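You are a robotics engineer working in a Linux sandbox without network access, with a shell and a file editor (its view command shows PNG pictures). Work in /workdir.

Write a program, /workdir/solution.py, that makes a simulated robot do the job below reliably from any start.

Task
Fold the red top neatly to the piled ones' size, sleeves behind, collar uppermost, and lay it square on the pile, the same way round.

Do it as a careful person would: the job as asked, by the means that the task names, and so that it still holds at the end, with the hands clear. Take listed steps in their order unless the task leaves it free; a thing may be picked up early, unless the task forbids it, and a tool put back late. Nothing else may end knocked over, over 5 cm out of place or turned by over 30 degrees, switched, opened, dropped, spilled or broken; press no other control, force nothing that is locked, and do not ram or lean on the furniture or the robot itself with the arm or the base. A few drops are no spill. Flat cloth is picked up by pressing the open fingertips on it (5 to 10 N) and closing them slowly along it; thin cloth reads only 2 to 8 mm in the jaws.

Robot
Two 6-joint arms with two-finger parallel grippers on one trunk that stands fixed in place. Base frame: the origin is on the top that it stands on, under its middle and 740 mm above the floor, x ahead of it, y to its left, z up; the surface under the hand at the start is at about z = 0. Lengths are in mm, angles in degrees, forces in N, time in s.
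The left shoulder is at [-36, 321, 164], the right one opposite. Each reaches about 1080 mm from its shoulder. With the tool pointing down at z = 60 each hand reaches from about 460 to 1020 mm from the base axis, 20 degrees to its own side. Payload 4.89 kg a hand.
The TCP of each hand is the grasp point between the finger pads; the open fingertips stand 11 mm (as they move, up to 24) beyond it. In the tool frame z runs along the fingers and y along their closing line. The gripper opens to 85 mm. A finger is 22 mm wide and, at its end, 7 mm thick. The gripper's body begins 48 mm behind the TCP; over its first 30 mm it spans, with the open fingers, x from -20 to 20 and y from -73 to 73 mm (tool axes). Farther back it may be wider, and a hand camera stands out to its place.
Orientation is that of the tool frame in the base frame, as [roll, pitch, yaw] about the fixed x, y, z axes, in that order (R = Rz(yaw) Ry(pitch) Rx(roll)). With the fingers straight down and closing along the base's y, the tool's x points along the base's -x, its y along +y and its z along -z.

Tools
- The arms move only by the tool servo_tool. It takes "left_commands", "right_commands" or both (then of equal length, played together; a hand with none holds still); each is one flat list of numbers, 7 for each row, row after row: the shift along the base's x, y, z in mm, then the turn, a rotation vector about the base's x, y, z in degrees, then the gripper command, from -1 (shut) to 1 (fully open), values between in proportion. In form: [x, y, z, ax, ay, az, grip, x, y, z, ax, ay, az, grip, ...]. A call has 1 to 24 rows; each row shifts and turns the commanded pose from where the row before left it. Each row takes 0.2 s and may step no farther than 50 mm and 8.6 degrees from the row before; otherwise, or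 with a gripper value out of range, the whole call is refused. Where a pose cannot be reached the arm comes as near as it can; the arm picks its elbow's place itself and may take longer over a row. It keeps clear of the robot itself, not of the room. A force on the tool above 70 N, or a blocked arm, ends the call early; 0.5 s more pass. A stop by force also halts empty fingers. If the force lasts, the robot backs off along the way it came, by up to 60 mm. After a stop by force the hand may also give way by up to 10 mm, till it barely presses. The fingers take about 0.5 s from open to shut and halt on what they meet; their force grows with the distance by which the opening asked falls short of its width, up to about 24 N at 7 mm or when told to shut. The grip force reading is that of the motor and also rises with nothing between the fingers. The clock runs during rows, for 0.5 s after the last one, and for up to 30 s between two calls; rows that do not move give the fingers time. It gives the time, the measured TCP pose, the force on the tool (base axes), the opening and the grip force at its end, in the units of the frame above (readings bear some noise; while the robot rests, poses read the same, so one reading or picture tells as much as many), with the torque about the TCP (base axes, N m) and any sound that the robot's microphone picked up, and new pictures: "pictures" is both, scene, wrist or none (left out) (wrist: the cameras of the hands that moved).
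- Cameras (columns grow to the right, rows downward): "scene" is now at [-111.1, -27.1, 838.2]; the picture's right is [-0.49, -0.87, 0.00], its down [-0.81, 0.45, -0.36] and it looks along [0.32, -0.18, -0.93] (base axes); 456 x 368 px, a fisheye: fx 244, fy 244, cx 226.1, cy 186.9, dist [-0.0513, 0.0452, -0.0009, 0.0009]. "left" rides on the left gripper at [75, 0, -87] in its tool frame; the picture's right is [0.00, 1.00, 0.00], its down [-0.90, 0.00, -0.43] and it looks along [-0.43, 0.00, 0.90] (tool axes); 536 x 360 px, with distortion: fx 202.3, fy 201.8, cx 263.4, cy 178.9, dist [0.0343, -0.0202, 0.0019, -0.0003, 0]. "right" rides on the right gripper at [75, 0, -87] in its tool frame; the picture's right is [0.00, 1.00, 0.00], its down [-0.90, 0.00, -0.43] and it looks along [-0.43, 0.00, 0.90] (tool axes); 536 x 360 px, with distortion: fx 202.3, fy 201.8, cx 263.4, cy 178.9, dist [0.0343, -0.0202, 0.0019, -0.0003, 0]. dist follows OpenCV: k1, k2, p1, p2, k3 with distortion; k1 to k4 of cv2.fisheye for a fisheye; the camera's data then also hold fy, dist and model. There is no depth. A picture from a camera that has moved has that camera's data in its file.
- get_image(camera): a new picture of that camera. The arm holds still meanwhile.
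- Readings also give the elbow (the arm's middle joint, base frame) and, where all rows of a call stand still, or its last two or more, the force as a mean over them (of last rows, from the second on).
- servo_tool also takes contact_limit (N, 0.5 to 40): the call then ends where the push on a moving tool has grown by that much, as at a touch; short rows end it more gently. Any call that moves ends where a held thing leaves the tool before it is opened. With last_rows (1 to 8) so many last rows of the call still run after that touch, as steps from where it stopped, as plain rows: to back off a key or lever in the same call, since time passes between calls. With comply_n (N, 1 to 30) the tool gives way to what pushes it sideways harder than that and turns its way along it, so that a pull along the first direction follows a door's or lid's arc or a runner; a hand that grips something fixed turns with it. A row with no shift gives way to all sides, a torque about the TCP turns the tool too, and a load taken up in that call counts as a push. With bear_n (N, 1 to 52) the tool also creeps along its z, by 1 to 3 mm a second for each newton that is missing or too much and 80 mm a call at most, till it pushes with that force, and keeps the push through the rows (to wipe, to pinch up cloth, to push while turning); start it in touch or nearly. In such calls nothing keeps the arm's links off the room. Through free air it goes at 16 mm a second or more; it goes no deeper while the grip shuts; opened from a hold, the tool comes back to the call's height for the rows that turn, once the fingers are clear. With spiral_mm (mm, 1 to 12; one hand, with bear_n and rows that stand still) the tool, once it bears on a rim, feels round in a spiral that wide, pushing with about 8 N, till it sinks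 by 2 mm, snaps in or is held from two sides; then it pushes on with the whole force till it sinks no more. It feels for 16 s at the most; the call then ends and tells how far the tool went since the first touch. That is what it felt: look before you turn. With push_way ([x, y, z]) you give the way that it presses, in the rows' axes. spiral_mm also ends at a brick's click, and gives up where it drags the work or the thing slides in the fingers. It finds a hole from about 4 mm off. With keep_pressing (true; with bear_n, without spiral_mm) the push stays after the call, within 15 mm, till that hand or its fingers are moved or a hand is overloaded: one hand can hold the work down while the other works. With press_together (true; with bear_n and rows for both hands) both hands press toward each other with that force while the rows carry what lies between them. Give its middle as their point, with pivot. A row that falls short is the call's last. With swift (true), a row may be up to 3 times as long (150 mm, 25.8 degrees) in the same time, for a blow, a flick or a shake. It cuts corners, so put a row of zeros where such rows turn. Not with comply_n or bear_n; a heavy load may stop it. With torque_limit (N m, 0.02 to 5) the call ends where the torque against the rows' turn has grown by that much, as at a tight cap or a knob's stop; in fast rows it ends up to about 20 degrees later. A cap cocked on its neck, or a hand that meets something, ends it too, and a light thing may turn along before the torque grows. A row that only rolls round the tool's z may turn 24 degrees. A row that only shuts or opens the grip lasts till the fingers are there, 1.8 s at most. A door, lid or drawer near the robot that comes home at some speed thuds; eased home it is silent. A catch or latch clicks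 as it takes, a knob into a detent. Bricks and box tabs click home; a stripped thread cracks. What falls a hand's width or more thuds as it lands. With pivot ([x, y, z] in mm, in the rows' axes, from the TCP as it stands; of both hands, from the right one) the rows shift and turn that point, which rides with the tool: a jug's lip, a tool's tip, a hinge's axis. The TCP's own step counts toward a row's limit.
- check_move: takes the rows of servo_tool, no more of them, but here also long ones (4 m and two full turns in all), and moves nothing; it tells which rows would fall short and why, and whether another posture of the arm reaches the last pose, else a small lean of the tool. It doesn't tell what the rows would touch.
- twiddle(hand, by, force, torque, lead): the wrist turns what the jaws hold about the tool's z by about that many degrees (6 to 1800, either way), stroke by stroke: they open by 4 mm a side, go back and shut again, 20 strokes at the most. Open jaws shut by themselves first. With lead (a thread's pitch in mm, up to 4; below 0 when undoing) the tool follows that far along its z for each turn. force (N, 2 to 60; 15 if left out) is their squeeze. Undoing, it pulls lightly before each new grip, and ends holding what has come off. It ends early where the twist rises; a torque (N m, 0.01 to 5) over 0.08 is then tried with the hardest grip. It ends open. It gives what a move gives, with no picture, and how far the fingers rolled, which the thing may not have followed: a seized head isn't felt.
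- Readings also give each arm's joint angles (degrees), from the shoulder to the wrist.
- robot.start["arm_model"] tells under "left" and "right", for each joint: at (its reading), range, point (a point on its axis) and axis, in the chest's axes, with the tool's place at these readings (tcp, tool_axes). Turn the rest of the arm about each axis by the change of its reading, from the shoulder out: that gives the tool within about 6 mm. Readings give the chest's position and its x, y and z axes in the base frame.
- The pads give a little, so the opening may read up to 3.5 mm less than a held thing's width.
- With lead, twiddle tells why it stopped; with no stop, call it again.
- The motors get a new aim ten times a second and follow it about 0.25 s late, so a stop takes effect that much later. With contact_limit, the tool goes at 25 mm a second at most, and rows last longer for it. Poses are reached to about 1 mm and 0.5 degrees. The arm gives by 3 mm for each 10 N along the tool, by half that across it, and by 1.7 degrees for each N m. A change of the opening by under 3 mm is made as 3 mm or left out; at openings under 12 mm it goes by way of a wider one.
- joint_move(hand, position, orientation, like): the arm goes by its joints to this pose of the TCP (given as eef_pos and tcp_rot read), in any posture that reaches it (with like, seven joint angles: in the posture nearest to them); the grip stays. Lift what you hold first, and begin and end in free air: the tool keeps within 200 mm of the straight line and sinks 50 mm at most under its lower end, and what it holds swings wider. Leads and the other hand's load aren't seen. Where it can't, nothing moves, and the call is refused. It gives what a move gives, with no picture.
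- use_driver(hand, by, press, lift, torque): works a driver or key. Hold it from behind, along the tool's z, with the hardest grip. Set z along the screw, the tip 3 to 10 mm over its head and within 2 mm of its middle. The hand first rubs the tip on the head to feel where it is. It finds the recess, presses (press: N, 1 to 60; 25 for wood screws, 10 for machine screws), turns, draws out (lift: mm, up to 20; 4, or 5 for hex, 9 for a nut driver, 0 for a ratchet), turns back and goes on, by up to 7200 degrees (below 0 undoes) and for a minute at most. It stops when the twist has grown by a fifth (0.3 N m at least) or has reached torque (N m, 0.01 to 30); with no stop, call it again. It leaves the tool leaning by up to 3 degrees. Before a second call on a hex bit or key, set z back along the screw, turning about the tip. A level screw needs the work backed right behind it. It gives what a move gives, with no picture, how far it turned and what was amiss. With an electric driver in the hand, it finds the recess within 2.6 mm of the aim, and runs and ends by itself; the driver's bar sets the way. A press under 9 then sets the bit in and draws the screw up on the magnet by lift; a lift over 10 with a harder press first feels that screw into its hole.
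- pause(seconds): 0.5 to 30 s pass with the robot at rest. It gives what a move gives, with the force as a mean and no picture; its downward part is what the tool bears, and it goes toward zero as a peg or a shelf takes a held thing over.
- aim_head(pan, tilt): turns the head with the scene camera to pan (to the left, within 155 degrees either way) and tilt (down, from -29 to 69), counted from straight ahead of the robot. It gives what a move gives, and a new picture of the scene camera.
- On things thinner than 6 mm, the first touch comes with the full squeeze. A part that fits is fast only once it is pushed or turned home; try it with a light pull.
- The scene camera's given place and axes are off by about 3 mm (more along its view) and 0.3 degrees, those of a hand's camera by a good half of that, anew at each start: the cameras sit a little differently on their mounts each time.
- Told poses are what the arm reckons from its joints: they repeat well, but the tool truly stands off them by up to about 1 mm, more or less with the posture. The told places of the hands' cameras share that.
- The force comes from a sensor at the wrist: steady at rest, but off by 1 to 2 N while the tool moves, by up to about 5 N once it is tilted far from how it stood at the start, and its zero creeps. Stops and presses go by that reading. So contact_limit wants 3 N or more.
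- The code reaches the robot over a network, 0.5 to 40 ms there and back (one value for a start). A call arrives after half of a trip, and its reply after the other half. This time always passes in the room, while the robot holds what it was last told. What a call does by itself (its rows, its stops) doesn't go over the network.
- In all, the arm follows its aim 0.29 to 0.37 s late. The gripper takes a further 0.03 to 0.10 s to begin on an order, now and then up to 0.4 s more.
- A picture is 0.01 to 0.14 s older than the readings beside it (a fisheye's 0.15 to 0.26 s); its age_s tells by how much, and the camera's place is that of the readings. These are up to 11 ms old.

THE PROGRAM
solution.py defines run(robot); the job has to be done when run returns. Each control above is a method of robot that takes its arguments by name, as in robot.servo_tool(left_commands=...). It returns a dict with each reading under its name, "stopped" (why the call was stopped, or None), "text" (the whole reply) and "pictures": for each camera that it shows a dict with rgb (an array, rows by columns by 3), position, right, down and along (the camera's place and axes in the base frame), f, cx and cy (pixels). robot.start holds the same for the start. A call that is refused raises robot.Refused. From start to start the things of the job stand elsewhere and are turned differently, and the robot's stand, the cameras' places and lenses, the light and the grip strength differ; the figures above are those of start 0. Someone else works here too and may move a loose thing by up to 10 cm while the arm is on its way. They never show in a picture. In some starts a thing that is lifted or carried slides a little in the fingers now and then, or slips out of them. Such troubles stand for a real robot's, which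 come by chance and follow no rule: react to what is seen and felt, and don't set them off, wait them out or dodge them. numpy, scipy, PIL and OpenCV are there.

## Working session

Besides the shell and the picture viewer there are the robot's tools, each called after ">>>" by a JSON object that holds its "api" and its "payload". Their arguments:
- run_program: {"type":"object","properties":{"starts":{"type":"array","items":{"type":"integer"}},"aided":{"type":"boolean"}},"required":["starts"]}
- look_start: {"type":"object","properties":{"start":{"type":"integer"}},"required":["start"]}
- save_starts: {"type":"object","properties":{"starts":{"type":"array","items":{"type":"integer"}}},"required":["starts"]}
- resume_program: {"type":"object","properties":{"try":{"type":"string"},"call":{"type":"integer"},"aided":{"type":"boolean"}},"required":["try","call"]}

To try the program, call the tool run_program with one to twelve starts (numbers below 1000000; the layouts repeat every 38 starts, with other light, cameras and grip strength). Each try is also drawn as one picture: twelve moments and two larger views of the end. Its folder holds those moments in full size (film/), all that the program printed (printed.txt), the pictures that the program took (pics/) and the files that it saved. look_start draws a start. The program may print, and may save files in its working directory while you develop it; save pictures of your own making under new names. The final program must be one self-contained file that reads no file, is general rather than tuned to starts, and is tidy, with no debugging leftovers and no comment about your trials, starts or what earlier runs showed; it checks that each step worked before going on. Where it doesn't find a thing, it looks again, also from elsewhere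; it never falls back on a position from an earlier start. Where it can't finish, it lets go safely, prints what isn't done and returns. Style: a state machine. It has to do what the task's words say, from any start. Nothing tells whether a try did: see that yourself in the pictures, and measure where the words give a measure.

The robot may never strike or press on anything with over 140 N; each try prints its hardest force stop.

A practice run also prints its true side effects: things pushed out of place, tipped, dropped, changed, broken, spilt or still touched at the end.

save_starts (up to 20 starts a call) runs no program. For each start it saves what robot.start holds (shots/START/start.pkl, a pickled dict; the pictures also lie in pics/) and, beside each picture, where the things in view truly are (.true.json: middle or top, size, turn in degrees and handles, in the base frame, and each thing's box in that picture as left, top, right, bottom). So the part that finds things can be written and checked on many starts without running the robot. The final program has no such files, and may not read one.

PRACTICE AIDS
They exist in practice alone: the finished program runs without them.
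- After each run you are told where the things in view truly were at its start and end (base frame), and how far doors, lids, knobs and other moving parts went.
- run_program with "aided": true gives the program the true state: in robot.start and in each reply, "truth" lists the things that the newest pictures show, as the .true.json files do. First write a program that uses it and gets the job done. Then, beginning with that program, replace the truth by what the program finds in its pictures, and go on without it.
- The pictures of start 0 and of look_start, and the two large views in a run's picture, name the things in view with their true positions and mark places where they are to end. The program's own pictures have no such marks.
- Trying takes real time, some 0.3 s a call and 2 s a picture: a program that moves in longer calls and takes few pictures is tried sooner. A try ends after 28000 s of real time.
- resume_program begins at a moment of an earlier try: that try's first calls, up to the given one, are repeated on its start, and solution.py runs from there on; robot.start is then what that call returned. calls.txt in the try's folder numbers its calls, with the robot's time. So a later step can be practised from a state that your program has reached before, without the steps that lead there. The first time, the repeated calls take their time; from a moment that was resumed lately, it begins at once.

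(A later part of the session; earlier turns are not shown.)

```bash
cd /workdir; cat src/a_base.py src/b_arms.py; cat dev/build.py dev/ed.py dev/mockall.sh
```

```text
"""Fold the red top and lay it on the pile.

The top is shaken out by hanging it from its cuffs and then from its hem, and laid
face down. Its sides and sleeves are folded in, its upper half is folded over the
lower, and it is carried to the pile by the fold. Lengths are in mm and angles in
degrees, in the base frame.
"""
import contextlib
import functools
import itertools
from dataclasses import dataclass, field, replace

import cv2
import numpy as np
from scipy import ndimage
from scipy.spatial.transform import Rotation

# The top, lying flat.
BODY_LENGTH, HEM_WIDTH, COLLAR_WIDTH = 415.0, 283.0, 100.0

LEFT, RIGHT = 'left', 'right'
HANDS = (LEFT, RIGHT)
SIDE = {LEFT: 1, RIGHT: -1}
OTHER = {LEFT: RIGHT, RIGHT: LEFT}


class Setback(Exception):
    """A step did not work."""


class NoRoom(Setback):
    """A move was not begun because the arms have no room for it."""


class Miss(Setback):
    """A pinch caught no cloth."""


class Slip(Setback):
    """A hand lost the cloth."""


# ---------------------------------------------------------------- plane geometry

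def toward(angle):
    return np.array([np.cos(np.radians(angle)), np.sin(np.radians(angle))])


def heading(vector):
    return float(np.degrees(np.arctan2(vector[1], vector[0])))


def wrap(angle, near=0.0, period=360.0):
    return (angle - near + period / 2) % period - period / 2 + near


def length(vector):
    return np.linalg.norm(vector, axis=-1)


def at(xy, z):
    return np.array([xy[0], xy[1], z], float)


@dataclass
class Frame:
    """Axes on the table: `along` the heading and `across` it, to the left."""
    origin: np.ndarray
    heading: float

    @property
    def axes(self):
        return np.array([toward(self.heading), toward(self.heading + 90)])

    def place(self, along, across=0.0):
        return self.origin + np.stack(np.broadcast_arrays(along, across), -1) @ self.axes

    def local(self, xy):
        return (np.asarray(xy)[..., :2] - self.origin) @ self.axes.T

    def moved(self, along=0.0, across=0.0, turn=0.0):
        return Frame(self.place(along, across), self.heading + turn)


# ---------------------------------------------------------------- model of the robot

ARM_BASE = np.array([60.0, 420.0, 164.0])
SHOULDER_SWEEP, FREE_PAN = 218.0, 150.0
UPPER_ARM, FOREARM, WRIST_LINK, TOOL_LENGTH = 425.0, 392.0, 100.0, 242.0
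RADIUS = dict(fingers=32, body=56, flange=52, camera=32, wrist=60, knuckle=60, forearm=55,
              elbow=75, upper=78, shoulder=88, base=92, pole=28, foot=45)
ARM_RADIUS = dict(RADIUS, fingers=29, body=53, camera=27, knuckle=63, upper=94, shoulder=100)  # arm to arm
TRUNK = dict(pole=((0, 0, 100), (-160, 0, 800)), foot=((-45, 0, 60), (45, 0, 60)))
HAND_PARTS = ('fingers', 'body', 'flange', 'camera', 'wrist', 'knuckle')
SELF_PAIRS = (list(itertools.product(HAND_PARTS, ('upper', 'shoulder', 'base')))
              + list(itertools.product(('fingers', 'body', 'camera'), ('forearm',)))
              + list(itertools.product(HAND_PARTS + ('forearm', 'elbow', 'upper'), ('pole',)))
              + list(itertools.product(HAND_PARTS, ('foot',))))
ARM_PAIRS = (list(itertools.product(HAND_PARTS + ('forearm', 'elbow'), repeat=2))
             + list(itertools.product(HAND_PARTS + ('forearm',), ('upper', 'shoulder', 'base')))
             + list(itertools.product(('upper', 'shoulder'), HAND_PARTS + ('forearm',))))


def finger_reach(width):
    """How far the fingertips stand beyond the TCP at this opening."""
    return np.sqrt(57.5 ** 2 - (width / 2 - 5) ** 2) - 33.2


def tool_turn(yaw, leans):
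    """Fingers down and closing across `yaw`, the wrist then tipped toward each lean."""
    leans = np.atleast_2d(leans)
    tip = Rotation.from_rotvec(np.c_[-leans[:, 1], leans[:, 0], 0 * leans[:, 0]], degrees=True)
    return tip.as_matrix() @ Rotation.from_euler('yz', [180, yaw], degrees=True).as_matrix()


def tcp_for(point, turns, width, standoff=0.0):
    """The TCP that puts the lowest corner of the fingertips at the height of `point`."""
    tcp = point - turns[..., 2] * (finger_reach(width) + standoff)
    tcp[..., 2] += 11 * abs(turns[..., 2, 0]) + (width / 2 + 3) * abs(turns[..., 2, 1])
    return tcp


def dot(a, b):
    return a[0] * b[0] + a[1] * b[1] + a[2] * b[2]


def link_distance(one, two):
    u, v, w = one[1] - one[0], two[1] - two[0], one[0] - two[0]
    uu, uv, vv, uw, vw = dot(u, u), dot(u, v), dot(v, v), dot(u, w), dot(v, w)
    s = np.clip((uv * vw - vv * uw) / np.maximum(uu * vv - uv * uv, 1), 0, 1)
    t = np.clip((uv * s + vw) / vv, 0, 1)
    s = np.clip((uv * t - uw) / uu, 0, 1)
    gap = w + s * u - t * v
    return np.sqrt(dot(gap, gap))


def posture(hand, tcps, turns):
    """Joint angles, room left in the joints (mm) and link segments for many tool poses."""
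    mirror = np.array([[1], [SIDE[hand]], [1]], np.float32)
    tcp, x, z = (v.T.astype(np.float32) * mirror for v in (tcps, turns[:, :, 0], turns[:, :, 2]))
    base, up = ARM_BASE.astype(np.float32)[:, None], np.float32([[0], [0], [1]])
    wrist = tcp - TOOL_LENGTH * z
    radius = np.hypot(*(wrist - base)[:2])
    pan = -np.arctan2(wrist[1] - base[1], wrist[0] - base[0]) - np.arcsin(134 / np.maximum(radius, 134))
    ahead = np.array([np.cos(pan), -np.sin(pan), 0 * pan])
    outward = np.array([np.sin(pan), np.cos(pan), 0 * pan])
    link = np.cross(z, outward, axis=0)
    sine = np.sqrt(dot(link, link))
    link = link / (sine + 1e-6)
    knuckle = wrist - WRIST_LINK * link
    far, high = dot(knuckle - base, ahead), knuckle[2] - base[2]
    span = np.hypot(far, high)
    bend = np.arccos(np.clip((span ** 2 - UPPER_ARM ** 2 - FOREARM ** 2) / (2 * UPPER_ARM * FOREARM), -1, 1))
    lift = np.arctan2(far, high) - np.arctan2(FOREARM * np.sin(bend), UPPER_ARM + FOREARM * np.cos(bend))
    elbow = base + UPPER_ARM * (np.sin(lift) * ahead + np.cos(lift) * up)
    joints = np.degrees([pan, lift, bend, np.arctan2(link[2], dot(link, ahead)) + lift + bend,
                         np.arctan2(sine, dot(z, outward)),
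                         np.arctan2(dot(np.cross(link, x, axis=0), z), -dot(link, x))])
    joints[3] = wrap(joints[3], 103)
    room = np.min([radius - 160, UPPER_ARM + FOREARM - 5 - span, 3 * (160 - joints[2]),
                   3 * (joints[1] + 90), 3 * (165 - abs(joints[3] - 103)),
                   3 * (78 - abs(joints[4] - 90)), 3 * (174 - abs(joints[5]))], 0)
    camera, shoulder, hub = tcp + 75 * x, base - 138 * outward, base + 0 * tcp
    links = dict(fingers=(tcp + 15 * z, tcp - 50 * z), body=(tcp - 60 * z, tcp - 130 * z),
                 flange=(tcp - 170 * z, wrist), camera=(camera - 87 * z, camera - 95 * z),
                 wrist=(wrist, knuckle), knuckle=(knuckle, knuckle + 127 * outward),
                 forearm=(knuckle + 127 * outward, elbow - 7 * outward),
                 elbow=(elbow - 138 * outward, elbow - 7 * outward),
                 upper=(shoulder, elbow - 138 * outward), shoulder=(hub, shoulder),
                 base=(hub, hub * (1 - up)))
    return joints, room, {name: np.array(ends) * mirror for name, ends in links.items()}


def clearance(one, two, pairs, radius=RADIUS, enough=40.0):
    """The least gap between the given pairs of links; gaps wider than `enough` are not told apart."""
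    boxes = [{name: (ends.min((0, 2)), ends.max((0, 2))) for name, ends in links.items()} for links in (one, two)]
    gap = np.full(one['wrist'].shape[-1], enough)
    for a, b in pairs:
        apart = np.maximum(boxes[0][a][0] - boxes[1][b][1], boxes[1][b][0] - boxes[0][a][1])
        if length(np.maximum(apart, 0)) < radius[a] + radius[b] + enough:
            gap = np.minimum(gap, link_distance(one[a], two[b]) - radius[a] - radius[b])
    return gap


# ---------------------------------------------------------------- the room

@dataclass
class Edge:
    """An edge of the table; `normal` points off it."""
    normal: np.ndarray
    offset: float
    walled: bool = False

    def inside(self, xy):
        return self.offset - np.asarray(xy) @ self.normal


@dataclass
class Pile:
    """The top of the pile; the frame's heading runs from the fold to the collar."""
    frame: Frame
    length: float
    width: float
    height: float

    def distance(self, xy):
        beyond = abs(self.frame.local(xy)) - [self.length / 2, self.width / 2]
        return length(np.maximum(beyond, 0)) + np.minimum(beyond.max(-1), 0)


@dataclass
class Room:
    edges: list = field(default_factory=list)
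    pile: Pile = None
    pan_limit: dict = field(default_factory=lambda: dict.fromkeys(HANDS, FREE_PAN))

    def on_table(self, xy):
        return np.min([edge.inside(xy) for edge in self.edges], 0)

    def off_robot(self, xy):
        xy = np.asarray(xy)
        foot = np.hypot(xy[..., 0] - np.clip(xy[..., 0], -45, 45), xy[..., 1]) - RADIUS['foot']
        return np.minimum(foot, np.hypot(xy[..., 0] - ARM_BASE[0], abs(xy[..., 1]) - ARM_BASE[1]) - 85)

    def free(self, xy):
        """Distance from a place on the table to whatever bounds the work space."""
        return np.min([self.on_table(xy), self.off_robot(xy), self.pile.distance(xy), 400 - abs(xy[..., 1])], 0)

    def gap(self, hand, joints, links, fingertips=()):
        gaps = [4 * (self.pan_limit[hand] - joints[0])]
        if self.pile is not None:
            gaps += [2 * np.maximum(self.pile.distance(tip) - 14, tip[:, 2] - self.pile.height + 5) for tip in fingertips]
        for name, radius in (('body', 28), ('flange', 48), ('camera', 26), ('wrist', 58), ('knuckle', 58)):
            for end in links[name]:
                gap = end[2] - radius
                if self.pile is not None:
                    beside = np.maximum(self.pile.distance(end[:2].T), 0)
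                    gap = np.minimum(gap, np.hypot(beside, np.maximum(end[2] - self.pile.height, 0)) - radius)
                gaps.append(gap)
        for edge in self.edges:
            if edge.walled:
                gaps += [edge.inside(links[name][1][:2].T) + 25 - RADIUS[name]
                         for name in HAND_PARTS + ('elbow', 'upper')]
        return np.min(gaps, 0)


# ---------------------------------------------------------------- motion planning

LEVEL, FREE, ANY = 'level', 'free', 'any'
LEAN_GRID = np.array([(7.5 * i + 3.75 * (j % 2), 6.5 * j) for i in range(-12, 13) for j in range(-13, 14)])
LEAN_GRID = LEAN_GRID[length(LEAN_GRID) < 84]


@dataclass
class Way:
    """A waypoint of the fingertips. The planner picks the wrist's lean: with the closing
    line LEVEL, moderately FREE, or ANY, and near the `liked` one; a vector fixes it. With a
    standoff the fingers point at the place from that far away. No rows: a point passed on the way.
    In a pinch the hand moves by `slide` as it shuts."""
    point: np.ndarray
    yaw: float
    lean: object = FREE
    width: float = 0.0
    speed: float = 48.0
    rows: int = 1
    standoff: float = 0.0
    liked: object = None
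    slide: object = (0.0, 0.0)

    def pose(self):
        turn = tool_turn(self.yaw, self.lean)[0]
        return tcp_for(self.point, turn, self.width, self.standoff), turn

    def raised(self, height, **changes):
        return replace(self, point=self.point + [0, 0, height], **changes)

    def leans(self):
        if not isinstance(self.lean, str):
            return np.atleast_2d(self.lean).astype(float)
        if self.lean == LEVEL:
            return np.arange(-60, 66, 5)[:, None] * toward(self.yaw)
        return LEAN_GRID if self.lean == ANY else LEAN_GRID[length(LEAN_GRID) < 62]


def refine(tracks, spacing=90.0, turn=30.0):
    """Add waypoints, in step for both hands, so that none lies far from the one before."""
    fine = {hand: [ways[0]] for hand, ways in tracks.items()}
    for i in range(1, len(next(iter(tracks.values())))):
        legs = {hand: ways[i - 1:i + 1] for hand, ways in tracks.items()}
        parts = int(np.ceil(max(max(length(b.point - a.point) / spacing, abs(b.yaw - a.yaw) / turn, 1)
                                for a, b in legs.values())))
        for hand, (a, b) in legs.items():
            lean = ANY if any(isinstance(w.lean, str) and w.lean == ANY for w in (a, b)) else FREE
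            fine[hand] += [Way(a.point + (b.point - a.point) * f, a.yaw + (b.yaw - a.yaw) * f, lean,
                               b.width, b.speed, 0)
                           for f in np.arange(1, parts) / parts] + [b]
    return fine


def tightness(gap):
    return (np.maximum(22 - gap, 0) / 8) ** 2 + 30 * np.maximum(4 - gap, 0) ** 0.5


class Track:
    """All the leans that one hand may take along its waypoints, and what each costs."""

    def __init__(self, room, hand, ways):
        self.hand, self.ways = hand, ways
        leans = [way.leans() for way in ways]
        turns = [tool_turn(way.yaw, lean) for way, lean in zip(ways, leans)]
        tcps = np.concatenate([tcp_for(way.point, turn, way.width, way.standoff)
                               for way, turn in zip(ways, turns)])
        stage = np.repeat(np.arange(len(ways)), [len(lean) for lean in leans])
        strain = np.concatenate([length(lean) / 40 if way.liked is None else length(lean - way.liked) / 14
                                 for way, lean in zip(ways, leans)])
        leans, turns = np.concatenate(leans), np.concatenate(turns)
        joints, slack, links = posture(hand, tcps, turns)
        trunk = {name: np.float32(ends)[:, :, None] for name, ends in TRUNK.items()}
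        widths = np.array([way.width for way in ways], float)[stage, None]
        fingertips = [tcps + finger_reach(widths) * turns[..., 2] + sign * (widths / 2 + 4) * turns[..., 1]
                      for sign in (1, -1)]
        room_gap = room.gap(hand, joints, links, fingertips)
        gap = np.min([slack, room_gap, clearance(links, {**links, **trunk}, SELF_PAIRS)], 0)
        best = np.array([gap[stage == i].max() for i in range(len(ways))])
        keep = gap >= np.minimum(best[stage] - 20, 0)
        self.stage, self.leans, self.gap, self.joints = stage[keep], leans[keep], gap[keep], joints.T[keep]
        self.links, self.room_gap = {name: ends[..., keep] for name, ends in links.items()}, room_gap[keep]
        self.cost = strain[keep] ** 2 + 2 * turns[keep, 2, 1] ** 2 + tightness(self.gap)
        self.groups = [np.flatnonzero(self.stage == i) for i in range(len(ways))]

    def steps(self):
        return [self.step_cost(a, b) for a, b in zip(self.groups, self.groups[1:])]

    def step_cost(self, a, b):
        tip = ((self.leans[a, None] - self.leans[b]) ** 2).sum(-1)
        jump = abs(self.joints[a, None, 3::2] - self.joints[b, 3::2]).max(-1)
        return tip / 200 + np.maximum(jump - 60, 0) ** 2 / 20

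    def solve(self, rival=None):
        """The cheapest choice of leans, given the other arm's links at each waypoint."""
        cost, gap = self.cost, self.gap
        if rival is not None:
            stage = np.minimum(self.stage, rival['wrist'].shape[-1] - 1)
            apart = clearance(self.links, {name: ends[..., stage] for name, ends in rival.items()}, ARM_PAIRS, ARM_RADIUS)
< truncated lines 346-491 >
...t(iter(paths.values()))
    poses = {hand: [way.pose() for way in ways] for hand, ways in paths.items()}
    times = np.cumsum([0] + [max(rows_needed(step_between(*p[i - 1:i + 1]), lead[i].speed) + 1e-6
                                 for p in poses.values()) for i in range(1, len(lead))])
    stops = [0] + [i for i in range(1, len(lead)) if lead[i].rows or i == len(lead) - 1]
    rows = {hand: [] for hand in paths}
    for start, end in zip(stops, stops[1:]):
        for count in itertools.count(max(lead[end].rows, int(np.ceil(times[end] - times[start] - 0.15)), 1)):
            part = {}
            for hand, ways in paths.items():
                marks = [blend(ways, times, t) for t in np.linspace(times[start], times[end], count + 1)]
                part[hand] = [np.r_[step_between(a, b), b[2] / 42.5 - 1] for a, b in zip(marks, marks[1:])]
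            if all(rows_needed(row[:6], 146) <= 1 for new in part.values() for row in new):
                break
        for hand in paths:
            rows[hand] += part[hand]
    return rows


class Arms:
    """Plans and plays moves, and keeps the commanded poses and the newest readings."""

    def __init__(self, robot, room):
        self.robot, self.room = robot, room
        self.reading, self.pictures = robot.start, {}
        self.here, self.holding = {}, set()
        for hand in HANDS:
            self.settle(hand, min(self.opening(hand), OPEN))

    def opening(self, hand):
        return self.reading[hand + '_width']

    def tension(self, way):
        """The pull between the hands, the left one lying that way from the right."""
        return np.subtract(self.reading['right_wrist_force'], self.reading['left_wrist_force'])[:2] @ way / 2

    def measured(self, hand):
        return (np.array(self.reading[hand + '_eef_pos'], float),
                Rotation.from_euler('xyz', self.reading[hand + '_tcp_rot'], degrees=True).as_matrix())

    def settle(self, hand, width):
        """Go on from where the hand really is."""
        way = way_of(*self.measured(hand), width)
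        self.here[hand] = replace(way, yaw=wrap(way.yaw, self.here.get(hand, way).yaw))

    def links(self, hand):
        tcp, turn = self.here[hand].pose()
        return posture(hand, tcp[None], turn[None])[2]

    def plan_on(self, tracks):
        """Plan from where the hands are."""
        idle = [self.links(hand) for hand in HANDS if hand not in tracks]
        return plan_tracks(self.room, refine({hand: [self.here[hand], *ways] for hand, ways in tracks.items()}), *idle)

    def play(self, paths, pictures=None):
        """Move through waypoints with fixed leans. Tells why the move was stopped, if it was."""
        self.holding -= {hand for hand, ways in paths.items() if ways[-1].width}
        rows = sample({hand: [self.here[hand], *ways] for hand, ways in paths.items()})
        count = len(next(iter(rows.values())))
        aims = {hand: self.here[hand].pose()[0] + np.cumsum(part, 0)[:, :3] for hand, part in rows.items()}
        for first in range(0, count, 24):
            call = {hand + '_commands': np.ravel(part[first:first + 24]).tolist() for hand, part in rows.items()}
            if any(rows_needed(row[:6], 48) > 1.01 for part in rows.values() for row in part[first:first + 24]):
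                call['swift'] = True
            if pictures and first + 24 >= count:
                call['pictures'] = pictures
            try:
                self.reading = self.robot.servo_tool(**call)
            except self.robot.Refused as refusal:
                for hand in paths:
                    self.settle(hand, self.here[hand].width)
                return str(refusal)
            self.pictures = self.reading.get('pictures') or {}
            astray = max(length(self.measured(hand)[0] - aims[hand][:first + 24][-1]) for hand in paths)
            stopped = self.reading['stopped'] or ('the arm fell short' if astray > 15 else None)
            if stopped:
                note('ASTRAY', round(astray), first, count, [(hand, ways[-1].point, ways[-1].lean) for hand, ways in paths.items()])  #D
                break
        for hand, ways in paths.items():
            self.here[hand] = replace(ways[-1], rows=1, liked=None, slide=(0, 0))
            if stopped:
                self.settle(hand, 42.5 * (rows[hand][:first + 24][-1][6] + 1))
        if any(self.opening(hand) < HOLDS for hand in self.holding):
            self.holding = {hand for hand in self.holding if self.opening(hand) >= HOLDS}
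            raise Slip('the cloth slipped out of the fingers')
        return stopped

    def run(self, paths, pictures=None):
        stopped = self.play(paths, pictures)
        if stopped:
            raise Setback(f'a move was stopped: {stopped}')

    def follow(self, plan, pictures=None):
        explain(self, plan)  #D
        if plan.gap < -14:
            raise NoRoom('there is no room for a move')
        self.run({hand: ways[1:] for hand, ways in plan.ways.items()}, pictures)

    def carry(self, tracks, pictures=None):
        self.follow(self.plan_on(tracks), pictures)

    def routes(self, hand, goal, detour):
        """Ways to a goal through free air: up, across and down, turning either way round."""
        start = self.here[hand]
        rise, arrive = (way.raised(max(TRAVEL_HEIGHT - way.point[2], 0), lean=ANY, width=goal.width,
                                   speed=FAST, rows=0, liked=None) for way in (start, goal))
        arrive = arrive if arrive.point[2] > goal.point[2] else replace(arrive, lean=goal.lean)
        near = wrap(goal.yaw, start.yaw)
        for yaw in (near, near - np.copysign(360, near - start.yaw)):
            middle = (rise.point + arrive.point) / 2 if detour is None else detour * [1, SIDE[hand], 1]
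            yield [replace(rise, width=start.width),
                   Way(middle, (start.yaw + yaw) / 2, ANY, goal.width, FAST, 0),
                   replace(arrive, yaw=yaw), replace(goal, yaw=yaw, speed=FAST if goal.point[2] > 80 else 50, rows=1)]

    def route(self, goals):
        best = None
        for detour in (None, np.array([480.0, 260.0, 330.0])):
            tracks = {}
            for hand, goal in goals.items():
                options = []
                for ways in self.routes(hand, goal, detour):
                    plan = plan_tracks(self.room, refine({hand: [self.here[hand], *ways]}))
                    options.append((plan.cost, ways))
                    if plan.gap > 0:
                        break
                tracks[hand] = min(options, key=lambda option: option[0])[1]
            plan = self.plan_on(tracks)
            best = plan if best is None or plan.cost < best.cost else best
            if best.sound:
                break
        return best

    def travel_alone(self, hand, goal, pictures=None):
        """The robot keeps clear of itself, so a tight route is worth a try if it spares the room."""
        plan = self.route({hand: goal})
        explain(self, plan)  #D
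        if plan.room_gap < -14 or plan.gap < -60 or self.play({hand: plan.ways[hand][1:]}, pictures):
            raise NoRoom(f'the {hand} hand finds no way')

    def travel(self, goals, pictures=None):
        """Bring empty hands to their goals, one after the other if they would meet."""
        order = list(goals)
        if len(goals) > 1:
            plan = self.route(goals)
            if plan.gap > 4 and not self.play({hand: ways[1:] for hand, ways in plan.ways.items()}, pictures):
                return
            order.sort(key=lambda hand: self.route({hand: goals[hand]}).cost)
            with contextlib.suppress(NoRoom):
                self.travel_alone(order[0], goals[order[0]])
                del order[0]
        for hand in reversed(order):
            self.travel_alone(hand, goals[hand], pictures)

    def rest(self, hand):
        return Way(np.array([450.0, 470.0 * SIDE[hand], 330.0]), 0.0, (0.0, 0.0), self.here[hand].width)

    def idle_links(self, hand):
        """Where an arm will be while the other works: at rest, unless it holds cloth."""
        tcp, turn = (self.here[hand] if hand in self.holding else self.rest(hand)).pose()
        return posture(hand, tcp[None], turn[None])[2]

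    def park(self, hands=HANDS, pictures=None):
        goals = {hand: self.rest(hand) for hand in hands if length(self.here[hand].point - self.rest(hand).point) > 10}
        if goals:
            self.travel(goals, pictures)
        else:
            self.pictures = {}

    def retreat(self, hand):
        """Bring an empty hand to rest; by its joints if it is boxed in."""
        try:
            self.park([hand])
        except NoRoom:
            tcp, turn = self.rest(hand).pose()
            with contextlib.suppress(self.robot.Refused):
                self.reading, self.pictures = self.robot.joint_move(
                    hand=hand, position=tcp.tolist(),
                    orientation=Rotation.from_matrix(turn).as_euler('xyz', degrees=True).tolist(),
                    like=np.insert(posture(hand, tcp[None], turn[None])[0][:, 0], 2, 0).tolist()), {}
            self.settle(hand, self.here[hand].width)

    def view(self, hand, point, distance, yaw):
        """A pose from which the hand's camera has a point in the middle of its free view, and by how much
        its line of sight passes that arm's shoulder."""
        goals = [Way(point + at((77 - distance / 6) * toward(way), 0), way, FREE, OPEN, standoff=distance - 100)
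                 for way in (yaw, yaw + 180)]
        plan = min((plan_tracks(self.room, {hand: [goal]}, self.idle_links(OTHER[hand])) for goal in goals),
                   key=lambda plan: plan.cost)
        sight = np.array([plan.links['camera'][0], point[:, None]])
        gap = min(link_distance(sight, plan.links[part])[0] - RADIUS[part] for part in ('shoulder', 'upper'))
        note('   sight', hand, gap, plan.cost)  #D
        return way_of(*plan.ways[hand][0].pose(), OPEN), gap if plan.sound else -np.inf

    def pinch(self, approaches):
        """Come down on the cloth with open fingertips and shut them; an approach is a planned pose above a grip and the grip."""
        grips = {hand: grip for hand, (_, grip) in approaches.items()}
        idle = {hand: self.rest(hand) for hand in HANDS if hand not in grips and hand not in self.holding}
        self.travel({**idle, **{hand: above for hand, (above, _) in approaches.items()}})
        sliding = any(np.any(way.slide) for way in grips.values())
        stages = ((0, 1), (0, 1), (0.5, 1), (1, 0.5), (1, 0)) if sliding else ((0, 1), (0, 1), (0, 1), (0, 0))
        paths = {}
        for hand, way in grips.items():
            self.here[hand] = replace(self.here[hand], yaw=way.yaw)
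            paths[hand] = [Way(way.point + moved * at(way.slide, 0), way.yaw, way.lean, share * way.width)
                           for moved, share in stages]
        self.run(paths)
        if min(self.opening(hand) for hand in grips) < HOLDS:
            self.release(grips)
            raise Miss('a pinch caught no cloth')
        self.holding |= set(grips)

    def pinch_for(self, options, flips=(0, 180)):
        """Pinch at the start of the best of several sets of tracks, given with an extra cost; gives its plan."""
        rated = []
        for tracks, extra in options:
            idle = [self.idle_links(hand) for hand in HANDS if hand not in tracks]
            tracks = {hand: [ways[0].raised(TRAVEL_HEIGHT, lean=FREE), ways[0].raised(HOVER), *ways]
                      for hand, ways in tracks.items()}
            plan = plan_tracks(self.room, refine(tracks), *idle, flips=flips)
            rated.append((plan.cost + extra, plan))
            if plan.gap > 4 and not idle:
                break
        note('   plans', [('+'.join(p.ways), round(c), round(p.gap)) for c, p in rated])  #D
        for _, plan in sorted((option for option in rated if option[1].gap > -14), key=lambda option: option[0])[:3]:
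            with contextlib.suppress(NoRoom):
                self.pinch(plan.part(1, 3).ways)
                return plan.part(2, None)
        explain(self, min(rated, key=lambda option: option[0])[1])  #D
        raise NoRoom('the cloth lies out of reach')

    def pinch_any(self, options, flips=(0, 180, 25, -25)):
        """Pinch at the best of (hand, grip, extra cost); tells which hand did."""
        hand, = self.pinch_for((({hand: [grip]}, extra) for hand, grip, extra in options), flips).ways
        return hand

    def release(self, hands, width=30.0, steps=((0, 30), (0, 80)), way=(0, 0)):
        """Open a little, draw the fingers out by steps of so far along `way` and so far up, and open wide in the last."""
        tracks = {}
        for hand in hands:
            opened = replace(self.here[hand], width=width, speed=48, liked=np.array(self.here[hand].lean))
            tracks[hand] = [opened.raised(0.5), opened.raised(0.5)] + [
                replace(opened, point=opened.point + at(far * np.array(way), high), lean=ANY, rows=0, speed=25 + high / 2)
                for far, high in steps]
            tracks[hand][-1] = replace(tracks[hand][-1], liked=None, width=max(width, 60))
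        if self.play({hand: ways[1:] for hand, ways in self.plan_on(tracks).ways.items()}):
            for hand in hands:
                self.retreat(hand)

    def look(self, camera):
        if camera not in self.pictures:
            self.pictures = {**self.pictures, **self.robot.get_image(camera=camera)['pictures']}
        return self.pictures[camera]

    def aim_head(self, pan, tilt):
        self.pictures = self.robot.aim_head(pan=pan, tilt=tilt)['pictures']
import sys,re,glob
parts=sorted(glob.glob('/workdir/src/[a-y]_*.py')); s=''.join(open(f).read() for f in parts)
if len(sys.argv)>1 and sys.argv[1]=='final': s=''.join(l for l in s.splitlines(True) if not l.rstrip().endswith('#D'))
else: s+=open('/workdir/src/z_dev.py').read()
compile(s,'solution.py','exec'); open('/workdir/solution.py','w').write(s); print(len(s.splitlines()),'lines')
def sub(s,a,b):
    assert s.count(a)>=1,a
    return s.replace(a,b)
def between(s,a,b,new):
    i=s.index(a); j=s.index(b,i); return s[:i]+new+s[j:]
class F:
    def __init__(s,p): s.p='/workdir/'+p; s.t=open(s.p).read()
    def sub(s,a,b): s.t=sub(s.t,a,b); return s
    def between(s,a,b,n): s.t=between(s.t,a,b,n); return s
    def __enter__(s): return s
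    def __exit__(s,e,*a):
        if e is None: open(s.p,'w').write(s.t)
#!/bin/bash
# parallel dry runs
cd /workdir; rm -rf /tmp/mk; mkdir -p /tmp/mk
printf '%s\n' "$@" | OMP_NUM_THREADS=1 OPENBLAS_NUM_THREADS=1 xargs -P 2 -I{} sh -c 'MOCKDIR=/tmp/mk/{} python3 dev/mock.py {} >/tmp/mk/{}.out 2>&1'
for n in "$@"; do echo "$n: $(grep -E 'place lane|plans|PRINT|  plan |cpu' /tmp/mk/$n/log.txt | grep -v '  plan ' | sed 's/   plans //; s/place lane//' | tr -d '\n' | tr -s ' ' | cut -c1-260) $(grep -c Traceback /tmp/mk/$n.out)"; done
```

```bash
cd /workdir; sed -n 290,526p src/d_job.py
```

```text
        sheet = overview(arms, 12)
        if sheet.area(sheet.red()) < 6000:
            raise Setback('the red top is not to be seen')
        if np.median(pile.distance(sheet.xy[sheet.red()])) < 0:
            sheet = overview(arms, pile.height + 15)
        mask = sheet.red()
        border, peaks, _ = find_corners(sheet, mask)
        points = sheet.xy[mask]
        middle = points.mean(0)
        ends = [] if self.bundled else sorted(border[peaks], key=lambda end: -length(end - middle))[:4]
        options = []
        for end in ends + [points[length(points - middle).argmin()]]:
            near = points[length(points - end) < 45].mean(0)
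            height = (2 if pile.distance(near) > 0 else pile.height + 3) + self.bundled * (10 - 5 * self.misses)
            grip = Way(at(near, height), heading(near - end), LEVEL, 60)
            options += [(hand, grip, 8 * (SIDE[hand] != self.side) - length(end - middle) / 4) for hand in HANDS]
        self.holder = arms.pinch_any(options, (0, 180, 60, -60))
        self.passes, self.bundled = 0, False
        return self.hand_over

    def hand_over(self):
        """Let the cloth hang, trail its lowest end onto the table and pinch that with the other hand."""
        arms, holder, taker = self.arms, self.holder, OTHER[self.holder]
        place = self.trail_place()
        if taker in arms.holding:
            start = arms.here[holder]
            arms.carry({holder: [start.raised(max(220 - start.point[2], 1), lean=FREE, speed=80)]})
            self.bring_over_table(place.place(150), 0.5)
            arms.run({taker: [replace(arms.here[taker], width=60)]})
        arms.park([taker])
        height = 530 if self.passes else 350
        for _ in range(3):
            self.trail(place, height)
            sheet = Sheet(arms, 'scene', place, (-200, 480), (-190, 190), 3, 3)
            mask = sheet.red()
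            grip, way, end = find_tip(sheet, mask, place.place(900)) if mask.any() else (None, None, place.place(240))
            snap('tip', sheet, grip is not None and [grip, end] or None)  #D
            note('tip', place.local(end), grip is not None and round(wrap(way - place.heading)), 'height', height)  #D
            if -60 < place.local(end)[0] < (190 if height > LOWEST_TRAIL else 235):
                break
            if height == LOWEST_TRAIL:
                self.bundled = True
                raise Setback('the cloth does not fall open')
            height = np.clip(height + 40 - place.local(end)[0], LOWEST_TRAIL, 720)
        else:
            raise Setback('the end of the cloth is not to be seen')
        self.hang = length(end - arms.here[holder].point[:2]) + height - 10
        note('hang', self.hang)  #D
        self.holder = arms.pinch_any([(taker, Way(at(grip, 1), way, LEVEL, 64), 0)])
        self.passes += 1
        if self.passes > 6:
            raise Setback('the cuffs were not found')
        return self.stretch if self.passes > 1 and self.hang > 700 else self.hand_over

    def trail(self, place, height):
        """Lift the cloth high, and come down on a slant so that its end trails on the table."""
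        arms = self.arms
        start = arms.here[self.holder]
        arms.follow(min((arms.plan_on({self.holder: [
            start.raised(max(110 - start.point[2], 1), lean=ANY, speed=80, rows=0),
            Way(at((start.point[:2] + 2 * place.place(120)) / 3, max(450, start.point[2])), start.yaw + turn / 2, ANY,
                speed=90, rows=0),
            Way(at(place.place(-150), 780), start.yaw + turn, ANY, speed=90),
            Way(at(place.place(-150), 779), start.yaw + turn, ANY, rows=2),
            Way(at(place.place(380), height), start.yaw + turn, ANY, speed=60),
            Way(at(place.place(380), height - 1), start.yaw + turn, ANY, rows=2)]}) for turn in (0, -80, 80)),
            key=lambda plan: plan.cost), 'scene')

    def bring_over_table(self, middle, share):
        """Draw the hands that hold cloth toward a place, so that nothing falls beside the table."""
        arms = self.arms
        tracks = {}
        for hand in arms.holding:
            way = arms.here[hand]
            offset = way.point[:2] - middle
            if length(offset) > 200:
                tracks[hand] = [replace(way, point=at(middle + offset * max(share, 180 / length(offset)), way.point[2]),
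                                        lean=ANY, speed=90)]
        if tracks:
            with contextlib.suppress(NoRoom):
                arms.carry(tracks)

    def stretch(self):
        """Pull the cuffs apart so that the body hangs out, and set its hem down flat."""
        arms = self.arms
        place = self.hem_place()
        side = natural_side(place)
        yaw = {hand: wrap(place.heading + 90, arms.here[hand].yaw, 180) for hand in HANDS}
        tension = functools.partial(arms.tension, side * place.axes[1])

        def tracks(frame, moves):
            return {hand: [replace(abreast(frame, along, side * wide, height, speed=speed, rows=0)[hand], yaw=yaw[hand])
                           for along, wide, height, speed in moves] for hand in HANDS}

        half = np.clip(self.hang / 2 - 85, 290, 345)
        arms.carry({hand: [arms.here[hand].raised(max(200 - arms.here[hand].point[2], 1), lean=ANY, speed=70, rows=0), *ways]
                    for hand, ways in tracks(place, [(-40, half, 470, 80)]).items()})
        slack = tension()
        while half < 450 and tension() - slack < 2.2:
            half += 26 if tension() - slack < 0.9 else 13
            arms.carry(tracks(place, [(-40, half, 470, 30)]))
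            note('   pull', 2 * half, tension() - slack)  #D
        offset, width, depth = find_hanging_body(arms.look('scene'), at(place.place(-40), 470), at(place.axes[1], 0))
        note('taut', 2 * half, 'slack', slack, 'body', offset, width, depth)  #D
        if half < 375 or not 225 < width < 350 or not 190 < depth < 350:
            return self.hand_over
        plans = []
        for short, centring in ((0, 1), (30, 1), (55, 0.6)):
            down = tracks(place.moved(across=-centring * offset), [
                (-50, half, depth + 85, 60), (-30, half, depth + 25, 40), (60 - short / 3, half - 3, depth - 30, 35),
                (130 - short, half - 8, depth / 2 + 45, 35)])
            inward = tracks(place, [(180 - short / 2, 270, 130, 48), (210 - short / 2, 175, 65, 48)])
            plan = arms.plan_on({hand: down[hand] + inward[hand] for hand in HANDS})
            plans.append((plan.cost + short, plan))
            if plan.gap > 4:
                break
        arms.follow(min(plans, key=lambda option: option[0])[1])
        arms.release(HANDS, 55, ((0, 30), (0, 70)))
        return self.take_hem

    def take_hem(self):
        """Pinch the hem's corners, let the top hang from them, and lay it flat in the lane."""
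        arms, place = self.arms, self.hem_place()
        sheet = self.close_view(place, (-90, 150), (-200, 200), 400)
        hem, width, misfit = find_hem(sheet, sheet.red()) or (place, 0, np.inf)
        note('hem', hem.origin, round(hem.heading), round(width), misfit)  #D
        snap('hem', sheet, [hem.place(0, c * width / 2) for c in (-1, 1)])  #D
        if misfit > 14 or abs(wrap(hem.heading - place.heading)) > 45:
            raise Setback('the hem does not lie open')
        self.watch_pile()
        lane = self.lane()
        half = width / 2 - HEM_GRIP
        grips = abreast(hem, 10, natural_side(place) * half, 0.5, lean=LEVEL, width=42)
        across = self.side * (half + HEM_PULL)
        lift = sweep(hem, natural_side(place) * abs(across), ((40, 200, 60), (150, 560, 80)))
        lay = (sweep(lane, across, ((370, 355, 35), (240, 290, 35), (120, 190, 35), (38, 45, 35)))
               + sweep(lane, self.side * (half + 1), ((26, 9, 25),)))
        arms.follow(arms.pinch_for(
            (paired(grips, lift + [abreast(lane, far, across, 560, speed=70), abreast(lane, far - 5, across, 505, rows=3)]
                    + sweep(lane, across, (((far + 380) / 2, 415, 40),)) + lay), (620 - far) / 4)
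            for far in (620, 560, 500)))
        arms.release(HANDS, 26, ((-34, 0), (-40, 30), (-20, 100)), lane.axes[0])
        return self.read_face

    def read_face(self):
        """See that the top lies flat, and whether its back is up. In doubt, look at its other face."""
        lane = self.lane()
        sheet, mask = self.flat_view(lane, (0, 430), 190, 460)
        left, right = side_edges(sheet, mask, lane, np.arange(60, 211, 10.0))
        waist, chest = np.median((left - right).reshape(2, -1), 1) / 2
        axis = lane.moved(135, (waist + chest) / 2, np.clip(heading([80, chest - waist]), -4, 4))
        hem = np.median(end_edge(sheet, mask, axis, 0, np.arange(-100, 101, 10.0), -1))
        top = np.median(end_edge(sheet, mask, axis, 165, np.arange(-40, 41, 5.0)))
        note('flat', lane.local(axis.place(top)), axis.heading - lane.heading, 'length', top - hem, 'width', np.median(left + right))  #D
        if abs(top - hem - BODY_LENGTH) > 55 or np.median(left + right) < 260:
            raise Setback('the top does not lie flat')
        sheet = self.close_view(axis.moved(top), (-65, 25), (-80, 80), 190, 1.0)
        snap('neck', sheet)  #D
        neck = find_neck(sheet, sheet.red(), axis.moved(top))
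        if neck is None:
            raise Setback('the collar is not to be seen')
        self.body = Frame(neck, heading(neck - axis.origin)).moved(10 - BODY_LENGTH)
        likeness = front_likeness(sheet, sheet.red(), Frame(neck, axis.heading))
        self.front = max(self.front, likeness)
        note('neck', axis.local(neck), 'true', _T['truth'] and axis.local(_T['truth']['neck']), 'front', likeness > max(0.85, 0.68 * self.front), 'TRUE', true_front(self.body))  #D
        self.open_sides = [-1, 1]
        return self.turn_over if likeness > max(0.85, 0.68 * self.front) else self.take_cuff

    def cuff_grips(self):
        """Where to pinch the cuffs of the flat top, for each side; the sleeves trail beyond the shoulders."""
        body, grips = self.body, {}
        sheet, mask = self.flat_view(body, (260, 560), 260, 420)
        local = body.local(sheet.xy)
        beyond = mask & (local[..., 0] > 390 - 0.3 * np.maximum(abs(local[..., 1]) - 150, 0))
        for side in self.open_sides:
            sleeve = beyond & (side * local[..., 1] > 60)
            if sheet.area(sleeve) < 1200:
                raise Setback('a cuff is not to be seen')
            grip, way, end = find_tip(sheet, sleeve, body.place(250, side * 150))
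            note('cuff', side, body.local(grip), body.local(end), wrap(way - body.heading))  #D
            grips[side] = Way(at(grip, 1), way, LEVEL, 64)
        return grips

    def turn_over(self):
        """The front is up: begin again with each cuff in the other hand."""
        if self.time() > GIVE_UP_TIME:
            raise Setback('the top does not come to lie face down')
        grips = self.cuff_grips()
        self.holder = self.arms.pinch_any([(hand, grips[-self.side * SIDE[hand]], 0) for hand in HANDS])
        self.passes = 1
        return self.hand_over

    # ---- states: folding

    def over_side(self, along, across, height, yaw, speed, **details):
        """A waypoint over the body; `across` counts toward the side that is being folded."""
        return Way(at(self.body.place(along, self.open_sides[0] * across), height), yaw, speed=speed, **details)

    def take_cuff(self):
        """Lift a sleeve outward, which frees it, and bring it over the back."""
        arms, side = self.arms, self.open_sides[0]
        cuff = self.cuff_grips()[side]
        steps = ((self.body.local(cuff.point)[0] - 25, 205, 110, 10, 0), (350, 210, 190, 35, 0), (335, 80, 190, 80, 0),
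                 (315, -30, 125, 110, 1), (215, -140, 160, 115, 0), (140, -55, 65, 115, 0), (90, -50, 18, 115, 0))
        track = [cuff] + [self.over_side(along, across, height, cuff.yaw - side * turn, 50, rows=rows)
                          for along, across, height, turn, rows in steps]
        plan = arms.pinch_for(({hand: track}, 0) for hand in HANDS)
        self.holder, = plan.ways
        arms.follow(plan.to_first_stop(), 'scene')
        return self.draw_crease

    def draw_crease(self):
        """Pull the sleeve on across the back till the crease has rolled to its place; the second one springs back more."""
        arms, side, hand = self.arms, self.open_sides[0], self.holder
        wanted = np.array([ARMPIT_CREASE, SHOULDER_CREASE]) + (5 if len(self.open_sides) > 1 else 0)
        for pulls in range(10):
            armpit, shoulder = self.crease(side) - wanted
            start = arms.here[hand]
            along, across = self.body.local(start.point) * [1, side]
            note('crease', side, armpit, shoulder, 'cuff', along, across, start.point[2])  #D
            if armpit < (5 if shoulder > -3 else 13) and shoulder < max(8, 2 * pulls - 2):
                return self.lay_sleeve
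            crease = wanted[0] + armpit
            shift = 3 * (armpit - shoulder) if shoulder < 45 else 230 - along
            shift = np.clip(shift, max(-40, 130 - along), min(35, 375 - along))
            at_armpit = armpit + shift * (250 - along) / 450
            at_shoulder = shoulder + shift * (350 - along - shift / 2) / 450
            gain = np.clip(np.clip(at_shoulder + 3, at_armpit - 10, at_armpit), -5, 25)
            span = np.hypot(crease - across, start.point[2]) + gain
            plans = [(arms.plan_on({hand: [self.over_side(along + shift, crease - gain - np.sqrt(span ** 2 - high ** 2),
                                                          high, start.yaw, 22)]}), high)
                     for high in (100, 150, 200) if high < 0.8 * span]
            arms.follow(min(plans, key=lambda option: option[0].cost + option[1] / 8)[0], 'scene')
        raise Setback('a side does not follow its sleeve')

    def lay_sleeve(self):
        """Lay the sleeve across the back and down the other side, where the last pinch will hold it too."""
```

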